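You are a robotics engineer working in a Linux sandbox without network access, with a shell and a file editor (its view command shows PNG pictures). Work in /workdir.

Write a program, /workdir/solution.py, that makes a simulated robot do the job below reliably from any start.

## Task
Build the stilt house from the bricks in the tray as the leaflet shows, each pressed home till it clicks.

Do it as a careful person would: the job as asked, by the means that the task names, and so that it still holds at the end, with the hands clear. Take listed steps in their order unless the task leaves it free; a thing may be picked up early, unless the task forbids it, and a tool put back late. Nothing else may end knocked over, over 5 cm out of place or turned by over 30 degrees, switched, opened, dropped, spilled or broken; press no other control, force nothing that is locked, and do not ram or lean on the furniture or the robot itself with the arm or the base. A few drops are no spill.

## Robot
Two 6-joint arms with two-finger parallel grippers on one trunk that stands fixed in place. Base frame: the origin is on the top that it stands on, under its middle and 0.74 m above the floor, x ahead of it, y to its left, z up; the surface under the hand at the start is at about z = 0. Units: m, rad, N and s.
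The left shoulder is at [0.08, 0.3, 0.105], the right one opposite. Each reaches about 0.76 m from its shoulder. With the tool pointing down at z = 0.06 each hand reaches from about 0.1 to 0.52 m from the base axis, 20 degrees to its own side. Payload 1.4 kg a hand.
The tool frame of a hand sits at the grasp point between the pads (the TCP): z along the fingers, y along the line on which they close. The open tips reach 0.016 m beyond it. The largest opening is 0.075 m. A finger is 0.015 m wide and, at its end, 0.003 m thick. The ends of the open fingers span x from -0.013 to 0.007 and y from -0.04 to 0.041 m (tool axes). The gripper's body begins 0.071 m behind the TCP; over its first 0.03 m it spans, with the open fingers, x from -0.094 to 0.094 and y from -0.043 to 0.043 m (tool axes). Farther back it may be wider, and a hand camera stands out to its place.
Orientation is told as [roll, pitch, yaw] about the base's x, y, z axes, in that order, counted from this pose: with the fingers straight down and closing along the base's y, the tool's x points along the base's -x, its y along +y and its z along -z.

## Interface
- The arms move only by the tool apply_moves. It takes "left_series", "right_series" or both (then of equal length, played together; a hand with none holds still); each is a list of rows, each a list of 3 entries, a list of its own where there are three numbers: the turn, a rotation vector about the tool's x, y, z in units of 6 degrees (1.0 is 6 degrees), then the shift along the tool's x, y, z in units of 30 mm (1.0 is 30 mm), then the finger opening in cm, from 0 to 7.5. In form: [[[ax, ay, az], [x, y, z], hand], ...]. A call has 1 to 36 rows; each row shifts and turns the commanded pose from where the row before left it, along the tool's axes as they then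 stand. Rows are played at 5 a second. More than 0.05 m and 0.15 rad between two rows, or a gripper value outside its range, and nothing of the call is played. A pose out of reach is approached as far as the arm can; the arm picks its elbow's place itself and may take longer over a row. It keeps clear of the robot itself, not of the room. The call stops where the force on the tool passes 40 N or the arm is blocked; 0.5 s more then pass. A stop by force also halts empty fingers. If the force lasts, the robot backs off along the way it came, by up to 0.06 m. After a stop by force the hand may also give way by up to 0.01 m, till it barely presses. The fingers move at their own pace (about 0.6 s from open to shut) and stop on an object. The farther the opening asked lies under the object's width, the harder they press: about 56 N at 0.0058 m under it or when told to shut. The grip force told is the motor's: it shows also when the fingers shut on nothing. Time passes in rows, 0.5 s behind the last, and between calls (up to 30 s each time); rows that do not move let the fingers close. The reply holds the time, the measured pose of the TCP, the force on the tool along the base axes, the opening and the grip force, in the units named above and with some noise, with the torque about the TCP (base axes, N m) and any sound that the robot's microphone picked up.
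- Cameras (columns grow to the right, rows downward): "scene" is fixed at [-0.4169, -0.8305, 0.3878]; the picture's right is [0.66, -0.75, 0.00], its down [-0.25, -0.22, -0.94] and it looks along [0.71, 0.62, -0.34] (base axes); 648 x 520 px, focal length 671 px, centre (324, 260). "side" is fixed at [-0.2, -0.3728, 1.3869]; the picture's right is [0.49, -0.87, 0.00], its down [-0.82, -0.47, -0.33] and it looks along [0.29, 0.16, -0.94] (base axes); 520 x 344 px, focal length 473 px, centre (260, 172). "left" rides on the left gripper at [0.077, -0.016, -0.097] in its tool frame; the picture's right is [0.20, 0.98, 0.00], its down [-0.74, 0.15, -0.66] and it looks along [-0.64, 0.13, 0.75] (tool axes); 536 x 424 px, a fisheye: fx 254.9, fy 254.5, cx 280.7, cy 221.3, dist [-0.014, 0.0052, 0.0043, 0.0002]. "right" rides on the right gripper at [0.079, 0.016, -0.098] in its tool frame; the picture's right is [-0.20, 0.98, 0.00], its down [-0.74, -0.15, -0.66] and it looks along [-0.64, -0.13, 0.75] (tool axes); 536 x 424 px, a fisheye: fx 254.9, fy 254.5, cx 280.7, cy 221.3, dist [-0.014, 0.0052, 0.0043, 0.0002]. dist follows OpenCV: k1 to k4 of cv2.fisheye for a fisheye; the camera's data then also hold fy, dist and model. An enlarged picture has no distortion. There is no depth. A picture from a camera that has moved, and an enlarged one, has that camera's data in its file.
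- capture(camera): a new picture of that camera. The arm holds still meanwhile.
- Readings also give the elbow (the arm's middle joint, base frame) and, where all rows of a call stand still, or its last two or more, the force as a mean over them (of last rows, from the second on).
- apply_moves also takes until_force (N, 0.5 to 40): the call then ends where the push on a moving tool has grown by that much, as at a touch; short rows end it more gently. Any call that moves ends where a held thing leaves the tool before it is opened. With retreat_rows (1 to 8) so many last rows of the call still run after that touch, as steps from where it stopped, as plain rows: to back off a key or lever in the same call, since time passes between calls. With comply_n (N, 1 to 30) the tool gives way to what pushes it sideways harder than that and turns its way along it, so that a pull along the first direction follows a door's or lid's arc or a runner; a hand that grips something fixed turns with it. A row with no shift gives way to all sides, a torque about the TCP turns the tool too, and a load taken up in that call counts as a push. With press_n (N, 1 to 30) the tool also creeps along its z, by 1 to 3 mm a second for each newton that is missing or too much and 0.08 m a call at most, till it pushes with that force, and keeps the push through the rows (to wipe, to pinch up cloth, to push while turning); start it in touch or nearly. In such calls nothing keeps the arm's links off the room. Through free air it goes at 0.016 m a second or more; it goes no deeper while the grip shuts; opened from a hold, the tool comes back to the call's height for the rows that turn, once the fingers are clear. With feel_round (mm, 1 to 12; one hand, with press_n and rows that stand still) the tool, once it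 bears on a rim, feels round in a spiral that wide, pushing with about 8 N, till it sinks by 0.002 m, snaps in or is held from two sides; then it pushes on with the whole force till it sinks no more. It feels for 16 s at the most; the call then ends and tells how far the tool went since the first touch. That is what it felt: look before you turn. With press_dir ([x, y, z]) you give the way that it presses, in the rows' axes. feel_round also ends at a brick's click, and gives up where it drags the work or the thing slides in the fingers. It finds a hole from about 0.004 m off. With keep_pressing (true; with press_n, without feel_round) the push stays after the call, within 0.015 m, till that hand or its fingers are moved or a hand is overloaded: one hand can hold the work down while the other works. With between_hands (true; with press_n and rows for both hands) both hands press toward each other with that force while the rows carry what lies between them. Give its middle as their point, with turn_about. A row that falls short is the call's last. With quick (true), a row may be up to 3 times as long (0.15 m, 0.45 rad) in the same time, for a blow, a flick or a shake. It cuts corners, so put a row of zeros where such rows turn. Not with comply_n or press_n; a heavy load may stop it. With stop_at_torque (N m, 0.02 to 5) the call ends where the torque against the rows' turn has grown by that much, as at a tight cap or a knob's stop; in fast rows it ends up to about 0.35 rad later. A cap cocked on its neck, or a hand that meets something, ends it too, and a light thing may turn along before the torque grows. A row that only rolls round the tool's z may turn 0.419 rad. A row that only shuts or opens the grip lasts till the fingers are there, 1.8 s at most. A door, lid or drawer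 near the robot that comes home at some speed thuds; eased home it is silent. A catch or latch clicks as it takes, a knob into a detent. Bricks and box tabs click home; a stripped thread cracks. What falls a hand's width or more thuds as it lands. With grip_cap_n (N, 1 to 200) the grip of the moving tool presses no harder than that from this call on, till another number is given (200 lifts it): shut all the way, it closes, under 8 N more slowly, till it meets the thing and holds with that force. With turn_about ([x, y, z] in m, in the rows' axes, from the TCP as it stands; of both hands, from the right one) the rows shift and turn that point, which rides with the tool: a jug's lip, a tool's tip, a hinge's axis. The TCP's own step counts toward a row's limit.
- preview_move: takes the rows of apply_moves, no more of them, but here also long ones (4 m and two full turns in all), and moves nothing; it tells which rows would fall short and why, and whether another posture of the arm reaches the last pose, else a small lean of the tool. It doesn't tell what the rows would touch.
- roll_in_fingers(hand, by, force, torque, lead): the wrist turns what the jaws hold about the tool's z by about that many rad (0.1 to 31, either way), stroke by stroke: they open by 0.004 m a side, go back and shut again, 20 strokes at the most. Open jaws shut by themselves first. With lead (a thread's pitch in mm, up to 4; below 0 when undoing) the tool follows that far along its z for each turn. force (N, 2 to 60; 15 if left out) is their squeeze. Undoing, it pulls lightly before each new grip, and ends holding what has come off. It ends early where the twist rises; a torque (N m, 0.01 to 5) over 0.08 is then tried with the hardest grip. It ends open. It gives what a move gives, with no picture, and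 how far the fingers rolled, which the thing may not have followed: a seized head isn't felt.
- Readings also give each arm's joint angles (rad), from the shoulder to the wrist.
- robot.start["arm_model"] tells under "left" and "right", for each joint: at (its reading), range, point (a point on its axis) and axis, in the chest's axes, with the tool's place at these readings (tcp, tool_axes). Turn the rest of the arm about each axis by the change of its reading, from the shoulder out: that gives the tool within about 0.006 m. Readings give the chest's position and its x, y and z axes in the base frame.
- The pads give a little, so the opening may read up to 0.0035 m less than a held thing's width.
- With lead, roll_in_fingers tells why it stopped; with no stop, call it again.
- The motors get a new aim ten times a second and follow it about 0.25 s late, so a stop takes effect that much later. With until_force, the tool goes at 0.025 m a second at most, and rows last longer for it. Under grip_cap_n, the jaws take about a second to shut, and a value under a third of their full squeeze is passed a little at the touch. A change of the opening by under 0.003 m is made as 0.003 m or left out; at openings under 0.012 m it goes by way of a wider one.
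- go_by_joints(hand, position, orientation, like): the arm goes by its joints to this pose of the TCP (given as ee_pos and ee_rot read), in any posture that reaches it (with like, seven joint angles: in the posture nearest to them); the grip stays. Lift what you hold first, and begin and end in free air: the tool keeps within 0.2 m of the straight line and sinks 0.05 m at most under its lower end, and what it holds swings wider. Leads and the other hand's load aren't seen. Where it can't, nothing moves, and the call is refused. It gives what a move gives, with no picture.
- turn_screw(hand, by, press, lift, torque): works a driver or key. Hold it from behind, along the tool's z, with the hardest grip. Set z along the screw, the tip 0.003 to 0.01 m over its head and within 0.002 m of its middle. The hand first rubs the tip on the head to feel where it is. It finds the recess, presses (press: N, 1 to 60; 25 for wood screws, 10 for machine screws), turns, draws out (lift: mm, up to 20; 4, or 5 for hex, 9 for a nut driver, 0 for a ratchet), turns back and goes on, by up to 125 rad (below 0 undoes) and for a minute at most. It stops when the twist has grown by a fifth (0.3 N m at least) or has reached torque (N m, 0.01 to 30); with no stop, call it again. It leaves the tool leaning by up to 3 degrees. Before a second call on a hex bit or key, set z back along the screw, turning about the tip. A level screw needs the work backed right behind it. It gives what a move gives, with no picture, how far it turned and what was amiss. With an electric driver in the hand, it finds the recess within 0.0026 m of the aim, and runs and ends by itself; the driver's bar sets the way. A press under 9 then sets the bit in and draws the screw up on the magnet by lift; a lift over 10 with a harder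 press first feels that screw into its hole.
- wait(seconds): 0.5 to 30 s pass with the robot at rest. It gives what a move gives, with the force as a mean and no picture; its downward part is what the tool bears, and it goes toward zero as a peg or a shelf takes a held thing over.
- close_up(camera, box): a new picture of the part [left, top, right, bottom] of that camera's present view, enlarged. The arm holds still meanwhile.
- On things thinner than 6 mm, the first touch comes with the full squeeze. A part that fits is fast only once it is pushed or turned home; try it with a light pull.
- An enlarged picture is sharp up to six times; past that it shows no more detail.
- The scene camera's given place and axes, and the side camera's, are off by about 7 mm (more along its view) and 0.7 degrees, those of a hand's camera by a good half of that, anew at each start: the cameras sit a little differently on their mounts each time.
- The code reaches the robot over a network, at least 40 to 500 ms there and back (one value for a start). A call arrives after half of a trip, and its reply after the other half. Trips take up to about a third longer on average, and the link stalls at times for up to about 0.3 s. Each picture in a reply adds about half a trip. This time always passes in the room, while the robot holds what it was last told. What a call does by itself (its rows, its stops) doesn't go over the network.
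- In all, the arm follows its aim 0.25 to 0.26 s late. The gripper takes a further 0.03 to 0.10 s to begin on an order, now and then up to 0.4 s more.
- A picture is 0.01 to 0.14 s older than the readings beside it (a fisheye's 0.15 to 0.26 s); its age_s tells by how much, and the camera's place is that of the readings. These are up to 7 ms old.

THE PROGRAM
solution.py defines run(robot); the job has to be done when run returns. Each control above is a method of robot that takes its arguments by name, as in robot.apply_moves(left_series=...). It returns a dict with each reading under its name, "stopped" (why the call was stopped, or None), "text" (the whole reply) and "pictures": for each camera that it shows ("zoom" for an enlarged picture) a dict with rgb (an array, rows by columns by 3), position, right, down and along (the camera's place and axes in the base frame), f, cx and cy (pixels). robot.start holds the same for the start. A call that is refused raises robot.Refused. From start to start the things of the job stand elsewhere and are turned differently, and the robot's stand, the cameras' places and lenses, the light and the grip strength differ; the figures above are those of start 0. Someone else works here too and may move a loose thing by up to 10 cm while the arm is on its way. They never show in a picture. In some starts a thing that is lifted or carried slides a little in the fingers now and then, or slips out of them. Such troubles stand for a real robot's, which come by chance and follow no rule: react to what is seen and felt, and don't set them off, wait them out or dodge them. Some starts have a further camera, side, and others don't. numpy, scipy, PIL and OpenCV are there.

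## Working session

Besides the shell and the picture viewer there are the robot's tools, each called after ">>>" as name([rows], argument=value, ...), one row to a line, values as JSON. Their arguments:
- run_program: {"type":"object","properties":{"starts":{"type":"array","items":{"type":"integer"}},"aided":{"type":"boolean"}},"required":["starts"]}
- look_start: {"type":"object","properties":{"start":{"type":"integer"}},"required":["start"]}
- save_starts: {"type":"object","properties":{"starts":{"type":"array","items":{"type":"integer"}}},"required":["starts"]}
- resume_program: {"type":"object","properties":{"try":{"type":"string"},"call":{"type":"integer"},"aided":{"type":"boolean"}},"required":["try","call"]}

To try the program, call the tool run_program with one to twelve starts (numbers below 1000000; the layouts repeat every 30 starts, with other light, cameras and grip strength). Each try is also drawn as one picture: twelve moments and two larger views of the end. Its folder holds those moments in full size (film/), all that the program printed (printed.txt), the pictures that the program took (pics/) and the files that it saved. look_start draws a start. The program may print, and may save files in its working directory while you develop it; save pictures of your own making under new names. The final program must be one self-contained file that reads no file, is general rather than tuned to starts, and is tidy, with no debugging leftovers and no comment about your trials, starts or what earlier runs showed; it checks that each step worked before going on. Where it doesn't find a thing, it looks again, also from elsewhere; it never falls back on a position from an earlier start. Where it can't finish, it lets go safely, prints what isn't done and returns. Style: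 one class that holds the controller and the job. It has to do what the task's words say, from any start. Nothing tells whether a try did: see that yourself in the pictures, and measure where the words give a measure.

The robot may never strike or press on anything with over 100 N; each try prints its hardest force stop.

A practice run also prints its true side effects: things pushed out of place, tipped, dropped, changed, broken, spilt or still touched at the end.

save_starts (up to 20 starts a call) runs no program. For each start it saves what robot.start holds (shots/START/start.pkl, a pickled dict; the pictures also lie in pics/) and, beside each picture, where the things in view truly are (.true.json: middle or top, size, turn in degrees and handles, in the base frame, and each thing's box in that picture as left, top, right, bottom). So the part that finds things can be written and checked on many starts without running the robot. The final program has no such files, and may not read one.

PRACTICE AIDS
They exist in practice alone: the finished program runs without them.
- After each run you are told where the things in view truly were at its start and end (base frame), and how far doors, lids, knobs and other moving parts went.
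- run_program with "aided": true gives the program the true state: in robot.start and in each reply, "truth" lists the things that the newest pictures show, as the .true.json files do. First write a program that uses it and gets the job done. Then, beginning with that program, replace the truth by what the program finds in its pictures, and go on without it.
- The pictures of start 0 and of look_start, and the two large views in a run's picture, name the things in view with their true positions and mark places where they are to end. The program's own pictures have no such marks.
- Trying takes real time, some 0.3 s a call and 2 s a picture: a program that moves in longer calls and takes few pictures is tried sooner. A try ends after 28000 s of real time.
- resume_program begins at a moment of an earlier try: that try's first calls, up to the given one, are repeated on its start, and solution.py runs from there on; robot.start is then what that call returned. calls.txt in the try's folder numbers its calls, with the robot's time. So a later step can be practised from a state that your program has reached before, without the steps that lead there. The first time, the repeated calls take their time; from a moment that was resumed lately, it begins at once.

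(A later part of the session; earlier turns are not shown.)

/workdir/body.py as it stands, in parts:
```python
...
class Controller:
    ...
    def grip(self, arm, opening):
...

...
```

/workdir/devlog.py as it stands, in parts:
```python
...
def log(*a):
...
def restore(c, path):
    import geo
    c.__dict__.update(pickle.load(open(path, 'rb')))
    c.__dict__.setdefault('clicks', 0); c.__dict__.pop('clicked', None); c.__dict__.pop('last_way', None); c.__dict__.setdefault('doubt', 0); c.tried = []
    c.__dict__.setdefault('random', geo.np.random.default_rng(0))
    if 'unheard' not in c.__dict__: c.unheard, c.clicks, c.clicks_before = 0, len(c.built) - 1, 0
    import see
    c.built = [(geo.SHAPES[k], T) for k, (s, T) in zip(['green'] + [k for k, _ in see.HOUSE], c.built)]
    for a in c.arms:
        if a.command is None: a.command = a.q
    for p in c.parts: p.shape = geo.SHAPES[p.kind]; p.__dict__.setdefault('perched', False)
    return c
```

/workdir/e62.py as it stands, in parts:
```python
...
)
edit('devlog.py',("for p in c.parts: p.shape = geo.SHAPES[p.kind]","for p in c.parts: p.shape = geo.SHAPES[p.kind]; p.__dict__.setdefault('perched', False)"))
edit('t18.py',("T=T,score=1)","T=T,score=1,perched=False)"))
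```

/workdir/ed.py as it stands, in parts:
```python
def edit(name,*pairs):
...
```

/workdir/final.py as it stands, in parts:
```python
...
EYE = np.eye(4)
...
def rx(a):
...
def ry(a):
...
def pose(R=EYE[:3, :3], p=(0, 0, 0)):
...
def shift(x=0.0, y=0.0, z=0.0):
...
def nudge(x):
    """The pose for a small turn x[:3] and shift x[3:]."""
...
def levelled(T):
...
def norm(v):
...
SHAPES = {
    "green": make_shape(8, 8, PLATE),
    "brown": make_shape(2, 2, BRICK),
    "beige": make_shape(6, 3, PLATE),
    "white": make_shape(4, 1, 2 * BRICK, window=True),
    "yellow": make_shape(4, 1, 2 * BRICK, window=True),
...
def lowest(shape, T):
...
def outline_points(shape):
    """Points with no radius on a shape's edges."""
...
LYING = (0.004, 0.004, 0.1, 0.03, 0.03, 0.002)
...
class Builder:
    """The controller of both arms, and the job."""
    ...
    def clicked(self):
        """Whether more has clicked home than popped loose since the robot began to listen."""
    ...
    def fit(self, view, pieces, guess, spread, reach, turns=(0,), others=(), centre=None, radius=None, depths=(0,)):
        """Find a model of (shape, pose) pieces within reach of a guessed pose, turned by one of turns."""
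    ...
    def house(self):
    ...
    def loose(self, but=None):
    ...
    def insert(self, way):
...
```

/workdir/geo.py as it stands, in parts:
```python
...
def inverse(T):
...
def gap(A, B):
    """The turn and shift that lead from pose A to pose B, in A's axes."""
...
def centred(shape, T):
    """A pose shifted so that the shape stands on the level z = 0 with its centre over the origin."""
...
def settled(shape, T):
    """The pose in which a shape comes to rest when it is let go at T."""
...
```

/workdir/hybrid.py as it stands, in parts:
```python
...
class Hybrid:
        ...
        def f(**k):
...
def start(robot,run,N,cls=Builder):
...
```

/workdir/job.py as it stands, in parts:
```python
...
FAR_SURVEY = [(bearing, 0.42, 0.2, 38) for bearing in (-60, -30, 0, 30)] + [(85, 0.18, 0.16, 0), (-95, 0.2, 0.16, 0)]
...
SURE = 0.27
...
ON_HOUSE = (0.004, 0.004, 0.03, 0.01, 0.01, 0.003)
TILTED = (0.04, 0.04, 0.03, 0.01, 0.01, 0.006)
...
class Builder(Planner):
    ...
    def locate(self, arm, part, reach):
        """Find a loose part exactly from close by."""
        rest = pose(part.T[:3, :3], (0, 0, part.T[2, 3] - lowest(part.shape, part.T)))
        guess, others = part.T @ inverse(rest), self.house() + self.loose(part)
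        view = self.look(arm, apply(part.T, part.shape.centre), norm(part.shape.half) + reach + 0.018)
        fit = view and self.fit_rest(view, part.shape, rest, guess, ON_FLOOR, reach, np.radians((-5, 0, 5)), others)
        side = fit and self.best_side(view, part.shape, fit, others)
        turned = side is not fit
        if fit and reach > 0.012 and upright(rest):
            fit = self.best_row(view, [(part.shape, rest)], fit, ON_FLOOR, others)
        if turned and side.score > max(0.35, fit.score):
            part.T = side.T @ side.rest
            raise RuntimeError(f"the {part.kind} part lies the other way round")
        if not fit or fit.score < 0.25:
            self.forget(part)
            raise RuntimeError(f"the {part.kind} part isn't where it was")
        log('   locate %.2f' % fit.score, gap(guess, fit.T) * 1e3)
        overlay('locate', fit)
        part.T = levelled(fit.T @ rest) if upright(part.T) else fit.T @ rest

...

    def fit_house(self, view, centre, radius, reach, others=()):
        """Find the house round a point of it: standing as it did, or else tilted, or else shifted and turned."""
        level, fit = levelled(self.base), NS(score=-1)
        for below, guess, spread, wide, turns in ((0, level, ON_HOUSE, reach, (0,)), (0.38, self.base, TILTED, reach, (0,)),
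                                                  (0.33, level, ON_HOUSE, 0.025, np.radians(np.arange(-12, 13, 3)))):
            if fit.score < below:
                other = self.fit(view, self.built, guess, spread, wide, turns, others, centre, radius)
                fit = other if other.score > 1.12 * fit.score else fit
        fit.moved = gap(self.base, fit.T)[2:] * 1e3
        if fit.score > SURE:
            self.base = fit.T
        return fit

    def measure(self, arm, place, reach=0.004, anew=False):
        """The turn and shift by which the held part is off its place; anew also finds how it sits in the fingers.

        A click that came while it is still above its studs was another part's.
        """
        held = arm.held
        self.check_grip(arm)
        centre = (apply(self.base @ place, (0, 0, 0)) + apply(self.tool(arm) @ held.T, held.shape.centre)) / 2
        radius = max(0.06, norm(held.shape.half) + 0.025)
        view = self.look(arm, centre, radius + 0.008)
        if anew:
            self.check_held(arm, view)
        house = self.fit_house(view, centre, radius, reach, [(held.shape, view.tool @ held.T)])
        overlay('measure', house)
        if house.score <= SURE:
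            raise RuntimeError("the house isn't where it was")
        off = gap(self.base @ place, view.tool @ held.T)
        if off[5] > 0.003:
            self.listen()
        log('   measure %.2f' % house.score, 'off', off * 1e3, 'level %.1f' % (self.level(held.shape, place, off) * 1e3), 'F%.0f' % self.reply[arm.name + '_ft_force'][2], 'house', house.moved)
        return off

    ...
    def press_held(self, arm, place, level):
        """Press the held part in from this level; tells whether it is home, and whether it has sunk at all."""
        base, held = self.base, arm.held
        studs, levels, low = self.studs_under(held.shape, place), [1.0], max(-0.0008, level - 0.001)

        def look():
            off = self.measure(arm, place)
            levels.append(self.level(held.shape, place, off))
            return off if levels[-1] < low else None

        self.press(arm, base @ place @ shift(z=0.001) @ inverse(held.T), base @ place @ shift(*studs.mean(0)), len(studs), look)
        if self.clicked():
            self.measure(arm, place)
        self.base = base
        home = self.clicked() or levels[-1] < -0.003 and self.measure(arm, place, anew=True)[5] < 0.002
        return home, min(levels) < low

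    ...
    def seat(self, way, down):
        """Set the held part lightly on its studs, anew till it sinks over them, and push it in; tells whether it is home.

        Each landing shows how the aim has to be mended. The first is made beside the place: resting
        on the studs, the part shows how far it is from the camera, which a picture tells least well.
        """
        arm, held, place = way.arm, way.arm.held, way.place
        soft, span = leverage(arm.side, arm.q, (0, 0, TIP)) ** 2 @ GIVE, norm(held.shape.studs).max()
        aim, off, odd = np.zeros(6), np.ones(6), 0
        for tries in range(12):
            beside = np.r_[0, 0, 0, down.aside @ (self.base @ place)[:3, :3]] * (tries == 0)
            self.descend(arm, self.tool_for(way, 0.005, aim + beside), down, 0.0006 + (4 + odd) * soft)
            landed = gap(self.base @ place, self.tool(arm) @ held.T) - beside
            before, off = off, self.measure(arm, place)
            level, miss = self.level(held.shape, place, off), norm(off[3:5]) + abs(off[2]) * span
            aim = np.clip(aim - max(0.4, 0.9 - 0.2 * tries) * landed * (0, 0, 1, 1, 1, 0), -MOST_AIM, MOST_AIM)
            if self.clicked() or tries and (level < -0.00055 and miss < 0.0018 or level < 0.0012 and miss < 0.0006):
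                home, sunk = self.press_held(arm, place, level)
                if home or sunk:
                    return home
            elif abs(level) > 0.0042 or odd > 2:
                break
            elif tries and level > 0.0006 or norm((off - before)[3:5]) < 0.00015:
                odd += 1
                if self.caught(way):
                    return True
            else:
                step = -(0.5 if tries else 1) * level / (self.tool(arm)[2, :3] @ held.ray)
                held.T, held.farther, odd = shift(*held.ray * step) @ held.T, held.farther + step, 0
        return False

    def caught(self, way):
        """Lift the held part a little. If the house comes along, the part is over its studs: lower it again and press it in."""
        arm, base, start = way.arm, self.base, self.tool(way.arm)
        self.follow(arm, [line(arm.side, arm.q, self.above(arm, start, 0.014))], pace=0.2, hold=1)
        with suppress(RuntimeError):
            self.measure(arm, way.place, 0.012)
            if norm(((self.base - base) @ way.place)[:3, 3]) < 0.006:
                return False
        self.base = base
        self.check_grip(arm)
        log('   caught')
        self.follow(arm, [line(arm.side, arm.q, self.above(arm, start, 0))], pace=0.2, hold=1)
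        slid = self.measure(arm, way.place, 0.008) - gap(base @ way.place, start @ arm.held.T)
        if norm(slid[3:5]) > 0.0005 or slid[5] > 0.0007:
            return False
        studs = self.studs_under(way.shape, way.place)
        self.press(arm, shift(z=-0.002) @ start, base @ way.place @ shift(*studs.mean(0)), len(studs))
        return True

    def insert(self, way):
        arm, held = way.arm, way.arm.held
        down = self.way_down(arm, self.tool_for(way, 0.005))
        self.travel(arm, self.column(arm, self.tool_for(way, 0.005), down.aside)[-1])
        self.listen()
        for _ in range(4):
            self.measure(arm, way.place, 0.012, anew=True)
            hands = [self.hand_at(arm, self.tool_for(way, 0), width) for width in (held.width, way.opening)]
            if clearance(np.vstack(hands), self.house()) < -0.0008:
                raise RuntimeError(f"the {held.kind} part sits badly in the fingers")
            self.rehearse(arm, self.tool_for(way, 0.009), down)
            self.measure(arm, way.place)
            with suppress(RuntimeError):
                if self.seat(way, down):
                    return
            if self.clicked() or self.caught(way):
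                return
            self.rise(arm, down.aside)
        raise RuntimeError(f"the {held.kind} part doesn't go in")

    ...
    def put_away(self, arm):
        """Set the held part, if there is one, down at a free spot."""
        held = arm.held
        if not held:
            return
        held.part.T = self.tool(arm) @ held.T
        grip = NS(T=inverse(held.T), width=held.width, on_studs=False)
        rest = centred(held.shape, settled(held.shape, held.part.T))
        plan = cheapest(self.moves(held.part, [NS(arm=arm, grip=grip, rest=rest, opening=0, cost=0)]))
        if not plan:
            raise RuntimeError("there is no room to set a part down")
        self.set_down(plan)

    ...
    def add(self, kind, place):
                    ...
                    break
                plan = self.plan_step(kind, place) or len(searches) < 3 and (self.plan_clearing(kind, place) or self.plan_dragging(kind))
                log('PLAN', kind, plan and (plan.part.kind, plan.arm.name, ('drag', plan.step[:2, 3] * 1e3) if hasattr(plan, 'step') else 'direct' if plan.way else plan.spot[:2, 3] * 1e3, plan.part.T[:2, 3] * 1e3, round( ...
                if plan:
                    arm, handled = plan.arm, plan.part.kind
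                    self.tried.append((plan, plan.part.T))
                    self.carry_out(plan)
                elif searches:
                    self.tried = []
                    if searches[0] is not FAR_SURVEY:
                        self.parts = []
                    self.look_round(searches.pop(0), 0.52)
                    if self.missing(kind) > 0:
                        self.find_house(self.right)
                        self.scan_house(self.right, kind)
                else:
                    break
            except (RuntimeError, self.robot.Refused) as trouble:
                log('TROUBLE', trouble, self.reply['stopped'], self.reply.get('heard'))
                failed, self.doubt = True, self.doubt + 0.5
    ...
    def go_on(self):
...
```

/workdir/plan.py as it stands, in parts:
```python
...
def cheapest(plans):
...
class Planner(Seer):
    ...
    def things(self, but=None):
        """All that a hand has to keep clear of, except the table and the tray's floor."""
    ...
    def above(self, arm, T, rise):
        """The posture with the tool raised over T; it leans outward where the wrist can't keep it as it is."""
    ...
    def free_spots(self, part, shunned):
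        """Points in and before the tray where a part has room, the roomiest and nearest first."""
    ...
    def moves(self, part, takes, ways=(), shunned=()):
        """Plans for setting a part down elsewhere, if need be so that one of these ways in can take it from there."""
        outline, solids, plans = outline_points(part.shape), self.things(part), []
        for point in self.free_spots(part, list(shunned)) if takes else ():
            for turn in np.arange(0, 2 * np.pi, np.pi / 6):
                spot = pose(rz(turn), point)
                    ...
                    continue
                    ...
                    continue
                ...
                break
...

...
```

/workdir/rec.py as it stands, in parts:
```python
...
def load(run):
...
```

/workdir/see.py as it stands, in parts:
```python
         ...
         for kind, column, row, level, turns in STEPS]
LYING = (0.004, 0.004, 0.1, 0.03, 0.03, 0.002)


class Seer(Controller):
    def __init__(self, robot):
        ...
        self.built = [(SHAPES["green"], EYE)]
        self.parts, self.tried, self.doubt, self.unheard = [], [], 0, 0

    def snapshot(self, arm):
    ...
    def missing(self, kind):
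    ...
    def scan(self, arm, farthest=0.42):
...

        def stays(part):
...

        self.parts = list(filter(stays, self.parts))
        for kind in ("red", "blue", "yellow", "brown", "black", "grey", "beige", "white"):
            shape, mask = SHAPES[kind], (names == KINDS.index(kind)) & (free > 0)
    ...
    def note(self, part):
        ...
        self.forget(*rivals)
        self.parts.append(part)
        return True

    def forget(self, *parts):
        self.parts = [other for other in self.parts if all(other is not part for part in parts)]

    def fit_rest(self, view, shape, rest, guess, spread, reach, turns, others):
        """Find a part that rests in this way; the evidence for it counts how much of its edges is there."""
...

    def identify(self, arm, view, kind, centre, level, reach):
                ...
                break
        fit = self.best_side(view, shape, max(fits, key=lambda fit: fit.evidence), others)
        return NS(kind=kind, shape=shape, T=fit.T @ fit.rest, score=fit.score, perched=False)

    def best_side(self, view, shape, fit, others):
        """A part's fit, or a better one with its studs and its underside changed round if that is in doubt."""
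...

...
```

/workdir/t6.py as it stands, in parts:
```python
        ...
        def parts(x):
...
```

```bash
cd /workdir && sed -n 396,440p geo.py; awk '/STEP 13/,/SET black/' runs/044_start257/log.txt | awk '$1>=612 && $1<=632' | cut -c1-140 | sed 's/  */ /g'; echo; awk '$1>=400 && $1<=500' runs/044_start244/log.txt | grep -v rows | cut -c1-130 | sed 's/  */ /g' | head -58
```

```text
def find_edges(patch, pixels, normals, signed, reach):
    """Offset and strength of the likeliest edge along each normal."""
    steps = np.arange(-reach - 2, reach + 3)
    line = pixels[:, None] + steps[:, None] * normals[:, None]
    across = normals[:, None, ::-1] * (1, -1)
    profile = sum(sample(patch.tones, line + k * across) for k in (-1.5, 0, 1.5)) / 3
    slope = profile[:, 2:] - profile[:, :-2]
    strength = np.where(signed[:, None], np.maximum(slope[..., 0], -0.25 * slope[..., 0]), norm(slope))
    inner = strength[:, 1:-1]
    score = ((inner >= strength[:, :-2]) & (inner > strength[:, 2:])) * saturate(inner)
    score = score * np.exp(-0.5 * (steps[2:-2] / (0.6 * reach)) ** 2)
    i, j = np.arange(len(pixels)), score.argmax(1)
    a, b, c = strength[i, j], strength[i, j + 1], strength[i, j + 2]
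    found = score[i, j] > 0
    return (steps[j + 2] + 0.5 * (a - c) / np.minimum(a - 2 * b + c, -1e-6)) * found, b * found


def refine(sights, T, prior, spread, reaches=(5, 4, 3, 2, 2)):
    """Fit a model's pose to the edges in one or more (patch, edge points).

    spread tells how far the pose may lie from prior: three turns and three shifts, in its axes.
    """
    stiffness = 4 / np.square(spread)
    for reach in reaches:
        matches = []
        for patch, edges in sights:
            pixels, normals, signed = edge_pixels(patch, edges, T)
            offsets, strength = find_edges(patch, pixels, normals, signed, reach)
            matches.append((normals, (pixels * normals).sum(1) + offsets, saturate(strength) * (strength > 0.02)))
        for _ in range(3):
            A, b, merits = np.zeros((6, 6)), stiffness * gap(T, prior), []
            for (patch, edges), (normals, wanted, trust) in zip(sights, matches):
                to_camera = inverse(patch.camera) @ T
                points = apply(to_camera, edges[:, :3])
                miss = wanted - (project(patch.lens, points) * normals).sum(1)
                pull = np.c_[normals, -(normals * points[:, :2]).sum(1) / points[:, 2]]
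                pull = patch.lens["f"] / points[:, 2:] * pull @ to_camera[:3, :3]
                J = np.c_[np.cross(edges[:, :3], pull), pull]
                weighted = J.T * trust / (1 + (miss / (0.3 * reach)) ** 2)
                A, b = A + weighted @ J, b + weighted @ miss
                merits.append(trust * np.exp(-0.5 * (miss / 0.8) ** 2))
            T = T @ nudge(np.linalg.solve(A + np.diag(stiffness), b))
    merits = np.concatenate(merits)
    return NS(T=T, score=merits.mean(), merits=merits, information=A / 4, count=len(merits))

 612 1241 64 measure 0.56 off [ 3.12 -4.24 -5.65 -1.9 0.33 9.24] level 4.6 F1 house [ 4.16 -0.94 -1.34 0.4 ]
 614 1245 64 measure 0.56 off [-9.36 1.77 -0.69 -2.65 -2.23 4.51] level -0.1 F10 house [ 0.18 0.34 0.19 -0.84]
 616 1249 65 measure 0.54 off [-2.11 -4.46 2.06 -0.04 1.16 4.66] level 0.0 F11 house [-1.03 -0.24 -0.06 -0.28]
 618 1253 65 measure 0.58 off [ 3.63 -5.52 -0.02 0.13 0.12 3.13] level -1.5 F10 house [-0.1 -0.07 0.37 0.24]
 619 1256 65 push 6 None [2.7, -0.6, 11.4] [-0.04, 0.01, 0.1] tilt [ 4.85 2.33 -0.19 -0.35 -0.37 -0.79]
 620 1259 65 push 12 None [2.4, -0.3, 19.0] [-0.07, 0.02, 0.04] tilt [ 3.97 0.45 -2.18 -0.61 -0.63 0.08]
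 621 1262 65 push 18 None [-0.4, -0.8, 22.1] [-0.04, 0.02, 0.04] tilt [ 5.6 -1.68 -0.24 -1.14 -1.07 2.44]
 622 1262 65 measure 0.55 off [-0.32 -1.67 1.28 0.18 0.12 0.65] level -3.9 F22 house [-0.05 1.36 1.66 -2.03]
 623 1265 65 push 18 None [-3.1, -0.4, 20.9] [0.04, -0.33, -0.03] tilt [15.77 4.55 -0.43 1.76 -3.87 2.93]
 624 1268 65 push 18 None [1.1, 1.6, 23.0] [-0.18, 0.06, -0.02] tilt [8.4 0.17 2.69 0.37 1.65 2.71]
 625 1270 65 push 18 None [1.3, -1.0, 22.0] [-0.06, 0.01, 0.18] tilt [ 9.28 0.04 -23.21 -1.14 -0.84 2.64]
 626 1273 65 push 18 None [-0.7, 0.2, 20.6] [0.01, -0.08, -0.17] tilt [ 9.27 2.07 20.62 -0.9 -0.8 2.75]
 627 1275 65 push 18 None [-1.8, -3.0, 20.9] [0.07, -0.15, -0.03] tilt [11.74 -0.17 -2.35 -3.57 -3.67 2.56]
 628 1278 65 push 18 None [2.5, -0.1, 22.6] [-0.09, 0.0, 0.05] tilt [-1.35 -6.14 -2.15 -3.48 1.6 3.3 ]
 629 1280 65 push 18 None [-2.2, -1.0, 20.8] [-0.06, -0.08, 0.01] tilt [ 1.6 -6.34 -2.2 -0.97 -0.86 2.86]
 630 1283 65 push 24 None [-1.2, 0.8, 25.2] [-0.14, -0.03, -0.02] tilt [15.44 -0.42 -0.44 -1.23 -1.93 5.73]
 631 1283 65 measure 0.53 off [ 6.45 0.8 0.16 0.15 -0.05 -0.24] level -4.8 F25 house [ 1.81 2.03 -0.5 -2.29]
 632 1286 65 push 24 None [1.5, 2.8, 27.4] [-0.25, -0.01, 0.0] tilt [14.09 -2.26 2.56 0.78 0.21 5.65]

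 400 625 48 held 0.41 [ -6.25 -18.92 0.76 0.64 -0.7 -3.04]
 400 625 48 measure 0.44 off [ 8.91 -1.72 0.93 -2.16 8.65 43.75] level 39.2 F1 house [-2.97 -0.81 0.1 -0.81]
 401 628 48 rehearse [ 1.72 5. 6.57 0.13 -0.6 1.91]
 402 631 48 rehearse [ 1.14 1.97 -3.4 0.39 -0.69 0.77]
 403 631 48 measure 0.44 off [-1.06 4.64 1.72 -1.14 -0.2 8.19] level 3.6 F1 house [ 1.22 -0.16 -1.06 0.24]
 405 634 48 measure 0.47 off [ 7.23 2.72 -4.91 -0.79 6.09 3.29] level -1.3 F4 house [-1.94 -0.45 -0.24 -0.45]
 407 637 49 measure 0.44 off [ 5.15 5.8 1.8 -0.45 0.22 4.2 ] level -0.4 F7 house [ 1.03 -0.08 0.05 0.19]
 408 639 49 push 6 None [1.0, -0.5, 12.6] [-0.01, -0.25, 0.03] tilt [-6.68 1.61 -4.07 0.02 1.43 -3.09]
 409 642 49 push 12 None [-0.1, -0.8, 17.8] [-0.02, -0.34, -0.04] tilt [-6.73 0.63 -4.07 0.27 1.69 -1.1 ]
 410 642 49 measure 0.43 off [ 2.41 -0.04 -0.78 -0.93 -0.2 2.82] level -1.7 F18 house [ 5.33 2.27 -1.2 -0.41]
 411 644 49 push 18 None [-0.5, 0.0, 23.3] [-0.06, -0.37, -0.07] tilt [-6.75 0.63 -4.07 0.16 1.79 -0.8 ]
 412 644 49 measure 0.43 off [ 2.59 0.17 -1.28 -0.9 -0.19 2.73] level -1.8 F23 house [ 0.14 0.17 -0.05 -0.33]
 413 647 49 push 18 None [-1.4, -2.3, 20.8] [-0.05, -0.39, -0.03] tilt [-4.92 8.39 -1.11 3.07 -1.3 0.39]
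 414 649 49 push 18 None [-2.5, 2.4, 21.6] [-0.15, -0.37, -0.02] tilt [-4.81 8.45 2.89 3.27 3.95 -0.04]
 415 651 49 push 18 None [-1.3, -0.4, 22.8] [-0.07, -0.39, -0.14] tilt [-4.78 1.74 22.92 -0.17 1.43 -0.89]
 416 653 49 push 18 None [0.4, 0.9, 24.0] [-0.16, -0.4, 0.06] tilt [ -5.05 0.6 -19.08 0.06 0.96 -0.79]
 417 656 49 push 18 None [0.9, -1.2, 22.9] [-0.05, -0.34, 0.0] tilt [ -3.14 -10.05 -1.02 -2.68 -1.15 -0.49]
 418 658 49 push 18 None [-0.8, 3.2, 23.1] [-0.3, -0.45, -0.01] tilt [-8.71 -9.94 2.96 -2.49 4.05 -0.22]
 419 660 49 push 18 None [-1.3, -2.0, 21.3] [-0.04, -0.41, 0.0] tilt [-9.67 -3.2 -1.06 0.57 1.6 0.86]
 420 662 49 push 24 None [-2.4, 0.8, 26.4] [-0.14, -0.58, 0.01] tilt [-9.66 -1.27 -1.06 0.45 1.59 1.28]
 421 662 49 measure 0.43 off [ 4.74 -9.33 -2.71 -0.99 -0.08 2.31] level -2.4 F26 house [-2.07 0.07 0.52 -1.95]
 422 665 49 push 24 None [-5.9, -3.0, 27.1] [-0.05, -0.89, -0.06] tilt [-3.26 1.65 4.91 3.29 -1.16 1.32]
 423 667 49 push 24 None [-4.7, 2.7, 26.2] [-0.28, -0.68, -0.07] tilt [-5.08 2.67 7.91 3.46 4.39 1.29]
 424 669 49 push 24 None [-1.3, -1.2, 26.3] [-0.1, -0.59, -0.16] tilt [-4.96 3.68 25.91 0.52 1.95 1.93]
 425 671 49 push 24 None [-1.8, 0.1, 26.4] [-0.16, -0.55, 0.03] tilt [ -5.24 1.59 -15.09 0.4 1.42 1.11]
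 426 674 49 push 24 None [-1.7, -2.3, 26.3] [-0.09, -0.45, -0.02] tilt [-5.13 -3.23 2.94 -2.19 -0.99 1.99]
 427 676 49 push 24 None [-3.1, 3.1, 26.7] [-0.36, -0.65, 0.0] tilt [-9.69 -5.09 4.94 -2.26 4.08 1.54]
 428 678 49 push 24 None [-4.3, -1.3, 27.6] [-0.14, -0.64, 0.0] tilt [-9.78 -4.16 0.94 0.35 1.79 1.55]
 429 680 49 push 29 None [-3.9, -1.0, 29.2] [-0.14, -0.66, -0.02] tilt [-11.72 -1.27 0.94 1.48 2.2 2.68]
 430 680 49 measure 0.44 off [ 4.38 -10.8 -4.8 -1.11 0.05 1.78] level -3.0 F29 house [ 0.68 0.37 1.4 -1.17]
 431 683 49 push 29 None [-5.8, 2.1, 30.3] [-0.28, -0.89, 0.05] tilt [-11.64 1.72 5.93 3.57 4.13 1.89]
 432 685 49 push 29 None [-3.9, -3.1, 29.9] [0.03, -0.65, -0.07] tilt [-3.27 5.51 4.89 3.54 -1.02 2.36]
 433 687 49 push 29 None [-2.6, 1.2, 30.3] [-0.17, -0.69, -0.16] tilt [-5.02 7.56 27.89 1.37 1.96 3.08]
 434 689 49 push 29 None [-1.5, 1.6, 29.8] [-0.15, -0.68, 0.06] tilt [ -5.2 6.43 -13.11 1.63 1.41 3.07]
 435 692 49 push 29 None [-1.4, 2.6, 29.8] [-0.32, -0.65, -0.03] tilt [-7.79 5.55 5.91 -1.58 4.29 3.15]
 436 694 49 push 29 None [-1.8, -2.1, 29.5] [-0.08, -0.62, -0.03] tilt [-7.94 0.64 1.93 -1.25 -0.81 3.13]
 437 696 49 push 29 None [-4.5, -0.4, 28.9] [-0.16, -0.73, -0.01] tilt [-6.95 -3.21 2.94 0.93 1.77 2.76]
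 438 698 49 push 33 None [-6.1, 0.9, 34.1] [-0.19, -0.94, 0.01] tilt [-7.95 0.68 4.93 1.38 1.92 3.5 ]
 439 700 49 push 0 None [-2.3, -0.5, 1.4] [-0.05, -0.29, -0.06] tilt [ -0.17 -11.92 5. 1.14 0.86 -0.53]
 441 701 50 measure 0.34 off [-18.36 -19.66 -8.92 -3.68 0.67 9.22] level 4.2 F-4 house [ 4.06 2.41 -0.38 1.61]
 443 703 50 held 0.45 [ 4.36 -30.17 -1.04 0.79 -0.62 -3.23]
 443 703 51 TROUBLE the house isn't where it was None None
 447 709 53 house 0.13 [ -21.17 15.04 -366.13 -60.19 -28.44 0.08]
 450 714 55 house 0.15 [ -10.21 23.43 491.54 16.89 -120.14 8.02]
 450 714 55 TROUBLE the house can't be found None None
 454 720 57 house 0.16 [ -19.44 16.59 -375.16 -70.38 -19.35 3.06]
 457 725 59 house 0.14 [ -9.27 23.08 585.86 -18.02 -71.55 -7.75]
 457 725 59 TROUBLE the house can't be found None None
 461 731 61 house 0.14 [ -19.76 17.48 -378.65 -58.3 -24.92 2.24]
 464 737 63 house 0.14 [ -8.86 24.45 584.55 -27.16 -76.4 -6.29]
 464 737 63 TROUBLE the house can't be found None None
 468 743 66 house 0.16 [ -21.41 16.04 -376.87 -71.47 -20.75 3.31]
 471 748 68 house 0.14 [-10.1 22.9 585.39 -18.12 -70.89 -6.66]
 471 748 68 TROUBLE the house can't be found None None
 475 754 70 house 0.15 [ -18.74 16.31 -377.7 -57.68 -24.25 1.8 ]
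 478 759 72 house 0.15 [ -9.08 22.34 592.88 -32.31 -79.74 -4.44]
 478 759 72 TROUBLE the house can't be found None None
 482 765 74 house 0.17 [ -24.09 16.97 -383.06 -71.04 -19.26 2.38]
```

```bash
cd /workdir && ls runs/044_start244 | awk -F_ '$1>=436 && $1<=500' | tr '\n' ' '; python3 sh.py 044_start264 @0546 @0555; cp v/a.jpg v/b.jpg
```

```text
0441_measure.jpg 0443_held.jpg 0443_measure.jpg 0447_house.jpg 0450_house.jpg 0454_house.jpg 0457_house.jpg 0461_house.jpg 0464_house.jpg 0468_house.jpg 0471_house.jpg 0475_house.jpg 0478_house.jpg 0482_house.jpg 0485_house.jpg 0489_house.jpg 0492_house.jpg 0496_house.jpg 0499_house.jpg 
```

View /workdir/v/b.jpg

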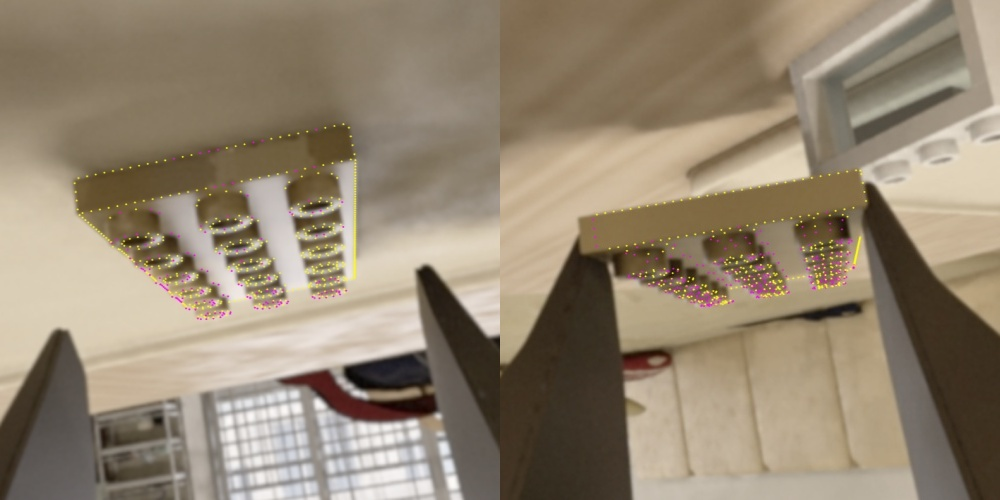

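```bash
cd /workdir && cat > t66.py <<'E'
import sys,os; os.makedirs('/tmp/w',exist_ok=True); os.chdir('/tmp/w'); sys.path.insert(0,'/workdir')
from hybrid import *
class X(Builder):
    def scan(s,arm,*a):
        before=list(s.parts); n=s.robot.n+1; super().scan(arm,*a)
        gone=[(p.kind,(p.T[:2,3]*1e3).round()) for p in before if all(p is not o for o in s.parts)]
        if gone: print(n,'gone',gone)
    def identify(s,arm,view,kind,centre,level,reach):
        r=super().identify(arm,view,kind,centre,level,reach)
        if kind=='beige' and s.robot.n>560: D.append((s.robot.n,s.lastview,centre,level,reach,s.house()+s.loose(),r.T))
        return r
    def look(s,*a):
        s.lastview=super().look(*a); return s.lastview
D=[]
try: start(None,'044_start264',625,X).go_on()
except KeyboardInterrupt: pass
pickle.dump(D,open('/tmp/w/tilt.pkl','wb'))
E
time python3 t66.py; python3 sh.py 044_start244 @0441 @0443 446 @0447 @0450 @0499; awk '$1>=492 && $1<=512' runs/044_start244/log.txt | cut -c1-130 | sed 's/  */ /g'
```

```text
529 gone [('white', array([ 485., -431.]))]
 492 782 80 rows 0.14 0.14 2124 2024
 492 782 80 house 0.14 [ -9.54 23.13 583.86 -17.5 -69.84 -6.76]
 492 782 80 TROUBLE the house can't be found None None
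 496 788 82 rows 0.14 0.16 2082 2082
 496 788 82 house 0.16 [ -18.54 17.08 -376.56 -71.64 -20.72 3.01]
 499 793 85 rows 0.42 0.28 2487 2500
 499 793 85 house 0.42 [-13.69 22.85 58.17 -30.84 2.9 -2.06]
 501 800 85 held 0.46 [ 7.36 -20.05 2.23 -0.41 -0.63 -1.77]
 509 811 86 sides 0.13 0.17 14.02 24.08 1.0
 509 811 86 blob black [ 92. -161. 8.] size 0.49 spread 0.017 ('0.17', np.float64(-1.0), array([0.21, 0.49]))
 509 811 86 PLAN yellow ('yellow', 'right', 'direct', array([ 286.83, -241.32]), np.float64(6.0), 'lean 14')
 512 816 87 sides 0.48 0.41 188.11 149.70 1.0
 512 816 87 rows 0.48 0.30 454 454
 512 816 87 locate 0.48 [-0.49 0.21 15.84 -1.6 0.03 -0.44]
real	0m48.730s
user	0m46.653s
sys	0m0.788s
```

View /workdir/v/a.jpg

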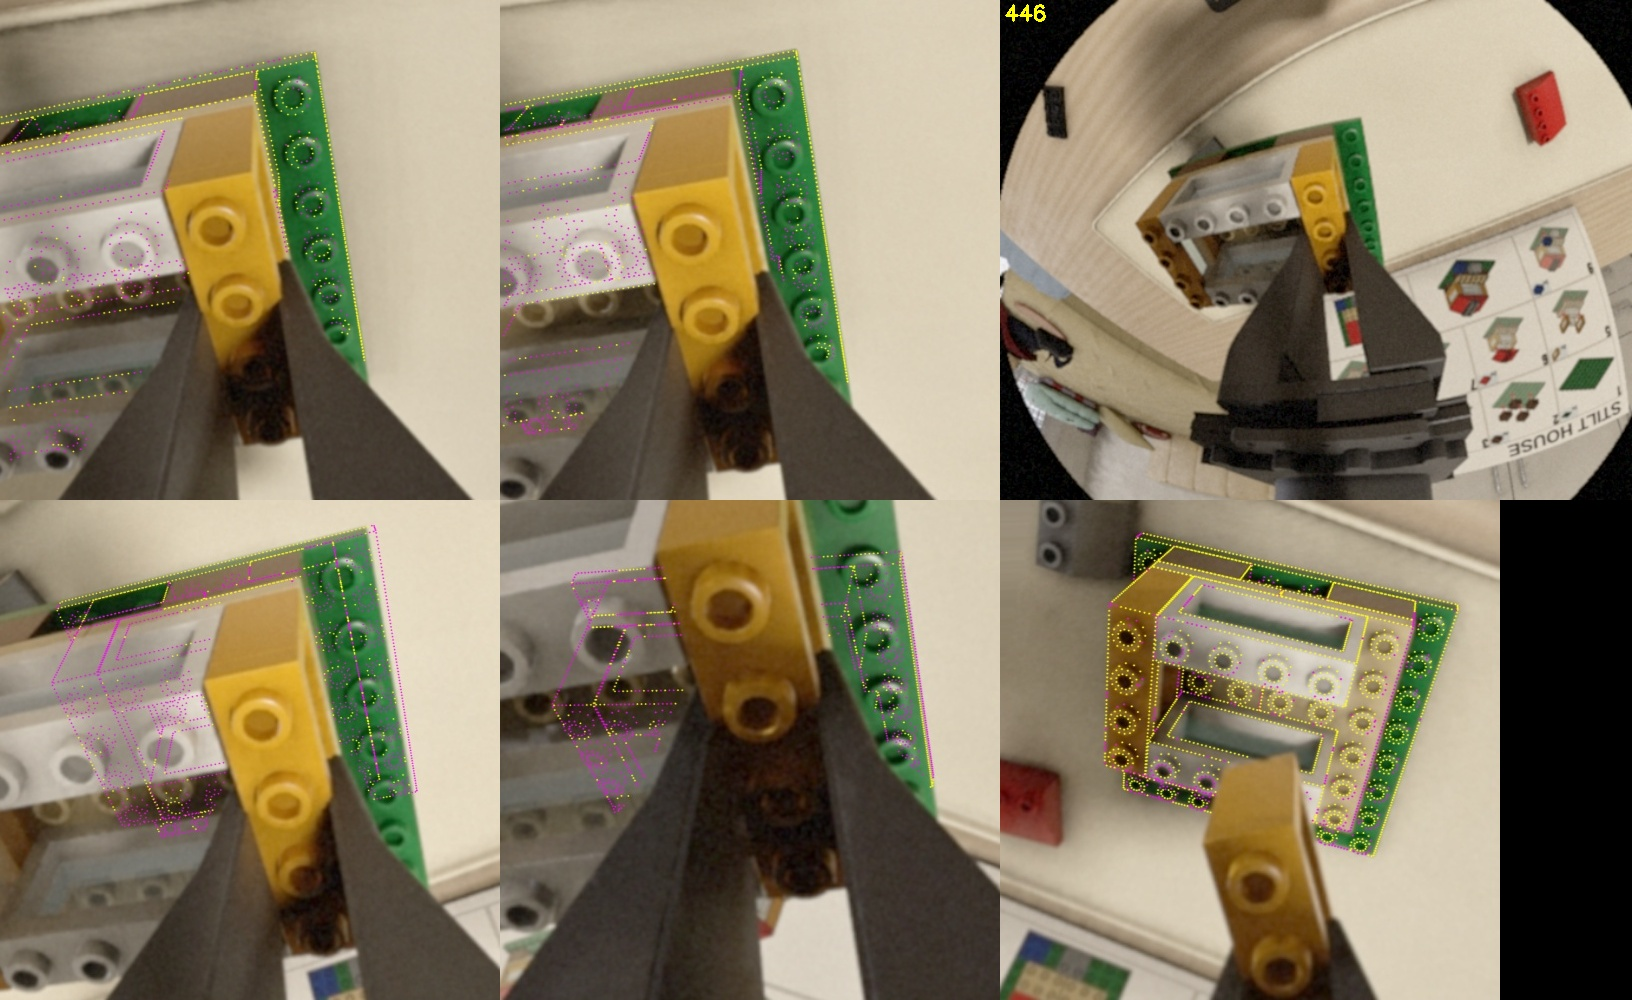

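```bash
cd /workdir && cat ed.py && cat > t67.py <<'E'
import sys,os; os.chdir('/tmp/w'); sys.path.insert(0,'/workdir')
from hybrid import *; import time
D=pickle.load(open('tilt.pkl','rb')); c=Builder.__new__(Builder); sh=SHAPES['beige']
for n,view,centre,level,reach,others,T in D:
    t=time.time(); f=c.fit(view,[(sh,EYE)],shift(*centre[:2],level),LYING,reach,np.arange(0,np.pi,np.radians(9)),others); t1=time.time()-t; t=time.time()
    out=[]
    for tilt in [(0,0)]+[(a,b) for a,b in ((.1,0),(-.1,0),(0,.1),(0,-.1))]:
        G=f.T@nudge(np.r_[tilt,0,0,0,0]); G=shift(z=level-lowest(sh,G))@G
        g=c.fit(view,[(sh,EYE)],G,(.1,.1,.1,.02,.02,.005),0.012,np.radians((-6,0,6)),others); out.append('%.2f'%g.score+str((g.T[:3,3]*1e3).round())+str((g.T[2,:2]).round(2)))
    print(n,'%.2f'%f.score,(f.T[:3,3]*1e3).round(),'%.1f %.1f'%(t1,time.time()-t),*out,sep='\n   ' if 0 else ' ')
E
python3 t67.py | sed 's/  */ /g'
```

```text
def edit(name,*pairs):
    s=open(name).read()
    for a,b in pairs:
        if isinstance(a,tuple):
            i=s.index(a[0]); j=s.index(a[1],i) if a[1] else len(s); s=s[:i]+b+s[j:]
        else:
            assert s.count(a)==1,(name,a,s.count(a)); s=s.replace(a,b)
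    open(name,'w').write(s)
569 0.20 [ 464. -480. 3.] 0.3 0.6 0.46[ 464. -479. 6.][0.01 0.12] 0.46[ 463. -479. 6.][0.01 0.13] 0.46[ 463. -479. 6.][0.01 0.12] 0.34[ 479. -478. 6.][0.01 0.13] 0.45[ 463. -479. 6.][0.01 0.12]
608 0.19 [ 468. -482. -1.] 0.3 0.5 0.44[ 465. -480. 4.][0. 0.11] 0.44[ 465. -480. 4.][0. 0.11] 0.24[ 472. -484. -5.][ 0.02 -0.15] 0.28[ 461. -482. 1.][-0.13 0.08] 0.43[ 465. -480. 4.][0. 0.11]
612 0.19 [ 464. -480. 1.] 0.3 0.6 0.48[ 463. -478. 4.][0.01 0.13] 0.48[ 463. -478. 4.][0.01 0.13] 0.18[ 464. -480. 0.][ 0.01 -0.05] 0.17[ 456. -476. 4.][-0.12 -0. ] 0.15[ 465. -479. 3.][0.05 0.06]
621 0.14 [ 463. -482. 2.] 0.3 0.5 0.49[ 461. -480. 4.][0. 0.13] 0.49[ 461. -480. 4.][0. 0.13] 0.18[ 460. -481. 2.][-0. -0.05] 0.17[ 457. -479. 3.][-0.12 -0.02] 0.48[ 461. -480. 4.][0. 0.13]
624 0.18 [ 467. -482. 0.] 0.2 0.6 0.46[ 464. -480. 5.][0.01 0.12] 0.46[ 464. -480. 6.][0.01 0.12] 0.18[ 469. -483. -2.][ 0.03 -0.01] 0.35[ 463. -481. 5.][-0.02 0.11] 0.46[ 464. -480. 6.][0.01 0.12]
```

```bash
cd /workdir && mkdir -p old44 && cp job.py see.py plan.py body.py geo.py arm.py old44/ && cat > e63.py <<'E'
from ed import edit
edit('job.py',
('''        grip = NS(T=inverse(held.T), width=held.width, on_studs=False)
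        rest = centred(held.shape, settled(held.shape, held.part.T))
        plan = cheapest(self.moves(held.part, [NS(arm=arm, grip=grip, rest=rest, opening=0, cost=0)]))
''','''        rest = centred(held.shape, settled(held.shape, held.part.T))
        grips = [NS(T=shift(*rise * rest[2, :3]) @ inverse(held.T), width=held.width, on_studs=False) for rise in (0, 0.004, 0.01)]
        plan = cheapest(self.moves(held.part, [NS(arm=arm, grip=grip, rest=rest, opening=0, cost=0) for grip in grips]))
'''))
E
PYTHONPATH=. python3 e63.py && cat > t68.py <<'E'
import sys,os; os.makedirs('/tmp/w',exist_ok=True); os.chdir('/tmp/w'); sys.path.insert(0,'/workdir')
from hybrid import *
class X(Builder):
    def set_down(s,plan):
        print(s.robot.n,'set_down',(plan.spot[:3,3]*1e3).round(),(gap(inverse(plan.arm.held.T),plan.grip.T)*1e3).round())
        if s.robot.n>719: raise KeyboardInterrupt
        super().set_down(plan)
try: start(None,'044_start247',725,X).go_on()
except KeyboardInterrupt: pass
E
time python3 t68.py; tail -2 /tmp/w/log.txt; grep -n "def upright" -A2 geo.py; grep -n "def levelled" -A2 geo.py
```

```text
596 set_down [ 400. -369.    4.] [0. 0. 0. 0. 0. 0.]
 608 1015   8       blob red [ 367. -396.   16.] size 0.51 spread 0.002 ('0.56', np.float64(1.0), array([1.  , 0.93]))
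 608 1015   8 TROUBLE the red part has gone None None
80:def upright(T):
81-    return T[2, 2] > 0.96
82-
76:def levelled(T):
77-    return pose(rz(heading(T)), T[:3, 3])
78-Traceback (most recent call last):
  File "/workdir/t68.py", line 8, in <module>
    try: start(None,'044_start247',725,X).go_on()
         ~~~~~~~~~~~~~~~~~~~~~~~~~~~~~~~~~~~~~~^^
  File "/workdir/job.py", line 710, in go_on
    if not self.add(kind, place):
           ~~~~~~~~^^^^^^^^^^^^^
  File "/workdir/job.py", line 668, in add
    self.recover(arm, handled)
    ~~~~~~~~~~~~^^^^^^^^^^^^^^
  File "/workdir/job.py", line 641, in recover
    self.resync(arm)
    ~~~~~~~~~~~^^^^^
  File "/workdir/body.py", line 82, in resync
    self.call("go_by_joints", hand=arm.name, position=tool[:3, 3].tolist(), orientation=[float(a) for a in angles])
    ~~~~~~~~~^^^^^^^^^^^^^^^^^^^^^^^^^^^^^^^^^^^^^^^^^^^^^^^^^^^^^^^^^^^^^^^^^^^^^^^^^^^^^^^^^^^^^^^^^^^^^^^^^^^^^^
  File "/workdir/body.py", line 58, in call
    reply = getattr(self.robot, control)(**arguments)
  File "/workdir/hybrid.py", line 19, in f
    assert n==name,(s.n,n,name)
           ^^^^^^^
AssertionError: (609, 'apply_moves', 'go_by_joints')

real	0m8.609s
user	0m7.887s
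sys	0m0.339s
```

```bash
cd /workdir && cat > t68.py <<'E'
import sys,os; os.makedirs('/tmp/w',exist_ok=True); os.chdir('/tmp/w'); sys.path.insert(0,'/workdir')
from hybrid import *
class X(Builder):
    def moves(s,part,takes,*a,**k):
        if s.robot.n<719 and len(takes)==3 and takes[0].cost==0: takes=takes[:1]
        return super().moves(part,takes,*a,**k)
    def set_down(s,plan):
        print(s.robot.n,'set_down',(plan.spot[:3,3]*1e3).round(),(gap(inverse(plan.arm.held.T),plan.grip.T)*1e3).round())
        if s.robot.n>719: raise KeyboardInterrupt
        super().set_down(plan)
try: start(None,'044_start247',725,X).go_on()
except KeyboardInterrupt: pass
E
python3 t68.py 2>&1 | tail -4; tail -1 /tmp/w/log.txt
cat > e64.py <<'E'
from ed import edit
edit('see.py',
('LYING = (0.004, 0.004, 0.1, 0.03, 0.03, 0.002)\n','LYING = (0.004, 0.004, 0.1, 0.03, 0.03, 0.002)\nPROPPED = (0.1, 0.1, 0.1, 0.02, 0.02, 0.005)\n'),
('''        self.parts, self.tried, self.doubt, self.unheard = [], [], 0, 0
''','''        self.parts, self.vanished, self.tried = [], [], []
        self.doubt = self.unheard = self.usual_score = 0
'''),
('''        self.parts = list(filter(stays, self.parts))
''','''        self.lose(*[part for part in self.parts if not stays(part)])
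'''),
('''        self.parts.append(part)
        return True
''','''        self.parts.append(part)
        self.vanished = [(shape, T) for shape, T in self.vanished if norm(T[:3, 3] - part.T[:3, 3]) > 0.025]
        return True
'''),
('''    def fit_rest(self''','''    def lose(self, *parts):
        """Forget parts but for their places, where nothing is to be set down, as they may only have been overlooked."""
        self.vanished += [(part.shape, part.T) for part in parts]
        self.forget(*parts)

    def fit_rest(self'''),
('''        fit = self.best_side(view, shape, max(fits, key=lambda fit: fit.evidence), others)
''','''        if self.doubt and self.missing(kind) > 0 and max(fit.score for fit in fits) < 0.3:
            fits = [self.best_tilt(view, shape, fit, others) for fit in fits]
        fit = self.best_side(view, shape, max(fits, key=lambda fit: fit.evidence), others)
'''),
('''    def best_side(self''','''    def best_tilt(self, view, shape, fit, others):
        """A part's fit or, if that is poor, a good one in which the part is propped up at one side."""
        if not 0.1 < fit.score < 0.3:
            return fit
        fits = [self.fit_rest(view, shape, fit.rest, fit.T @ pose(tilt), PROPPED, 0.012, np.radians((-6, 0, 6)), others)
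                for tilt in (rx(0), rx(0.2), rx(-0.2), ry(0.2), ry(-0.2))]
        return max([fit] + [other for other in fits if other.score > 0.38], key=lambda other: other.score)

    def best_side(self'''))
edit('plan.py',
('''        outline, solids, plans = outline_points(part.shape), self.things(part), []
        for point in self.free_spots(part, list(shunned)) if takes else ():''',
'''        outline, solids, plans = outline_points(part.shape), self.things(part) + self.vanished, []
        for point in self.free_spots(part, [*shunned, *self.vanished]) if takes else ():'''))
edit('job.py',
('''        side = fit and self.best_side(view, part.shape, fit, others)
''','''        fit = fit and self.best_tilt(view, part.shape, fit, others)
        side = fit and self.best_side(view, part.shape, fit, others)
'''),
(('    def fit_house(','    def measure('),'''    def fit_house(self, view, centre, radius, reach, others=(), hanging=()):
        """Find the house round a point of it: as it stood, or else tilted, hanging in one of these poses, or shoved aside."""
        level, fit, poor = levelled(self.base), NS(score=-1), 0.88 * self.usual_score
        ways = [(0, level, ON_HOUSE, reach, (0,)), *((max(0.38, poor), T, TILTED, reach, (0,)) for T in (self.base, *hanging)),
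                (max(0.33, poor), level, ON_HOUSE, 0.025, np.radians(np.arange(-12, 13, 3)))]
        for below, guess, spread, wide, turns in ways:
            if fit.score < below:
                other = self.fit(view, self.built, guess, spread, wide, turns, others, centre, radius)
                fit = other if other.score > 1.12 * fit.score else fit
        fit.moved = gap(self.base, fit.T)[2:] * 1e3
        self.usual_score = max(0.98 * self.usual_score, fit.score)
        if fit.score > SURE:
            self.base = fit.T
        return fit

'''),
('''        house = self.fit_house(view, centre, radius, reach, [(held.shape, view.tool @ held.T)])
''','''        T = view.tool @ held.T
        house = self.fit_house(view, centre, radius, reach, [(held.shape, T)], [T @ shift(z=-0.0025) @ inverse(place)])
'''),
('off = gap(self.base @ place, view.tool @ held.T)','off = gap(self.base @ place, T)'),
('levels[-1] < -0.003 and self.measure(arm, place, anew=True)[5] < 0.002','levels[-1] < -0.002 and self.measure(arm, place, anew=True)[5] < 0.003'),
('''        aim, off, odd = np.zeros(6), np.ones(6), 0
''','''        aim, offs, odd = np.zeros(6), [], 0
'''),
('''            before, off = off, self.measure(arm, place)
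''','''            off = self.measure(arm, place)
            offs.append(off)
'''),
('norm((off - before)[3:5]) < 0.00015:','any(norm((off - before)[3:5]) < 0.00015 for before in offs[:-1]):'),
('def caught(self, way):','def caught(self, way, lift=0.014):'),
('self.above(arm, start, 0.014)','self.above(arm, start, lift)'),
('''            self.measure(arm, way.place, 0.012)
            if norm(((self.base - base) @ way.place)[:3, 3]) < 0.006:
''','''            if self.measure(arm, way.place, 0.012)[5] > 0.006 > norm(((self.base - base) @ way.place)[:3, 3]):
'''),
('if self.clicked() or self.caught(way):','if self.clicked() or self.caught(way, 0.028):'),
('''                    self.tried = []
                    if searches[0] is not FAR_SURVEY:
                        self.parts = []
''','''                    self.tried, self.doubt = [], self.doubt + 0.5 * (len(searches) == 1)
                    if searches[0] is not FAR_SURVEY:
                        self.lose(*self.parts)
'''))
edit('devlog.py',("    import see\n","    c.__dict__.setdefault('vanished', []); c.__dict__.setdefault('usual_score', 0)\n    import see\n"))
E
PYTHONPATH=. python3 e64.py && cat > t69.py <<'E'
"""replay a recorded run from the STEP before call a up to call b with the current code"""
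import sys,os; os.makedirs('/tmp/w'+sys.argv[1],exist_ok=True); os.chdir('/tmp/w'+sys.argv[1]); sys.path.insert(0,'/workdir')
from hybrid import *
c=start(None,sys.argv[1],int(sys.argv[2])); c.robot.N=int(sys.argv[3])
try: c.go_on()
except (KeyboardInterrupt,AssertionError,EOFError) as e: log('end',e)
E
python3 t69.py 044_start244 441 441 & python3 t69.py 044_start247 508 510; wait; tail -4 /tmp/w044_start244/log.txt; tail -6 /tmp/w044_start247/log.txt
```

```text
596 set_down [ 380. -389.    4.] [0. 0. 0. 0. 0. 0.]
660 set_down [ 400. -389.    4.] [0. 0. 0. 0. 0. 0.]
723 set_down [ 400. -369.    4.] [ 0.  0.  0. -1.  0. -4.]
 723 1210  21    house 0.45 [-0.15  3.22 -0.89 -0.82  0.08  0.05]
 437  696   3    push 29 None [-4.5, -0.4, 28.9] [-0.16, -0.73, -0.01] tilt [-6.95 -3.21  2.94  0.93  1.77  2.76]
 438  698   3    push 33 None [-6.1, 0.9, 34.1] [-0.19, -0.94, 0.01] tilt [-7.95  0.68  4.93  1.38  1.92  3.5 ]
 439  700   3    push 0 None [-2.3, -0.5, 1.4] [-0.05, -0.29, -0.06] tilt [ -0.17 -11.92   5.     1.14   0.86  -0.53]
 440  700   3 end (440, 'apply_moves', 'close_up')
 508  843   3    measure 0.50 off [-1.97  0.9  -0.97 -0.92  0.3   4.77] level 0.2 F10 house [-0.32 -0.43  0.26 -0.82]
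 509  843   3 DIFFERS 509
 510  846   3 DIFFERS 510
 510  846   3    measure 0.48 off [ 1.88  2.   11.51 -9.73 -0.64  5.77] level 1.2 F10 house [-9.68 -8.75 -0.2   0.36]
 510  846   3    caught
 511  846   3 end 
```

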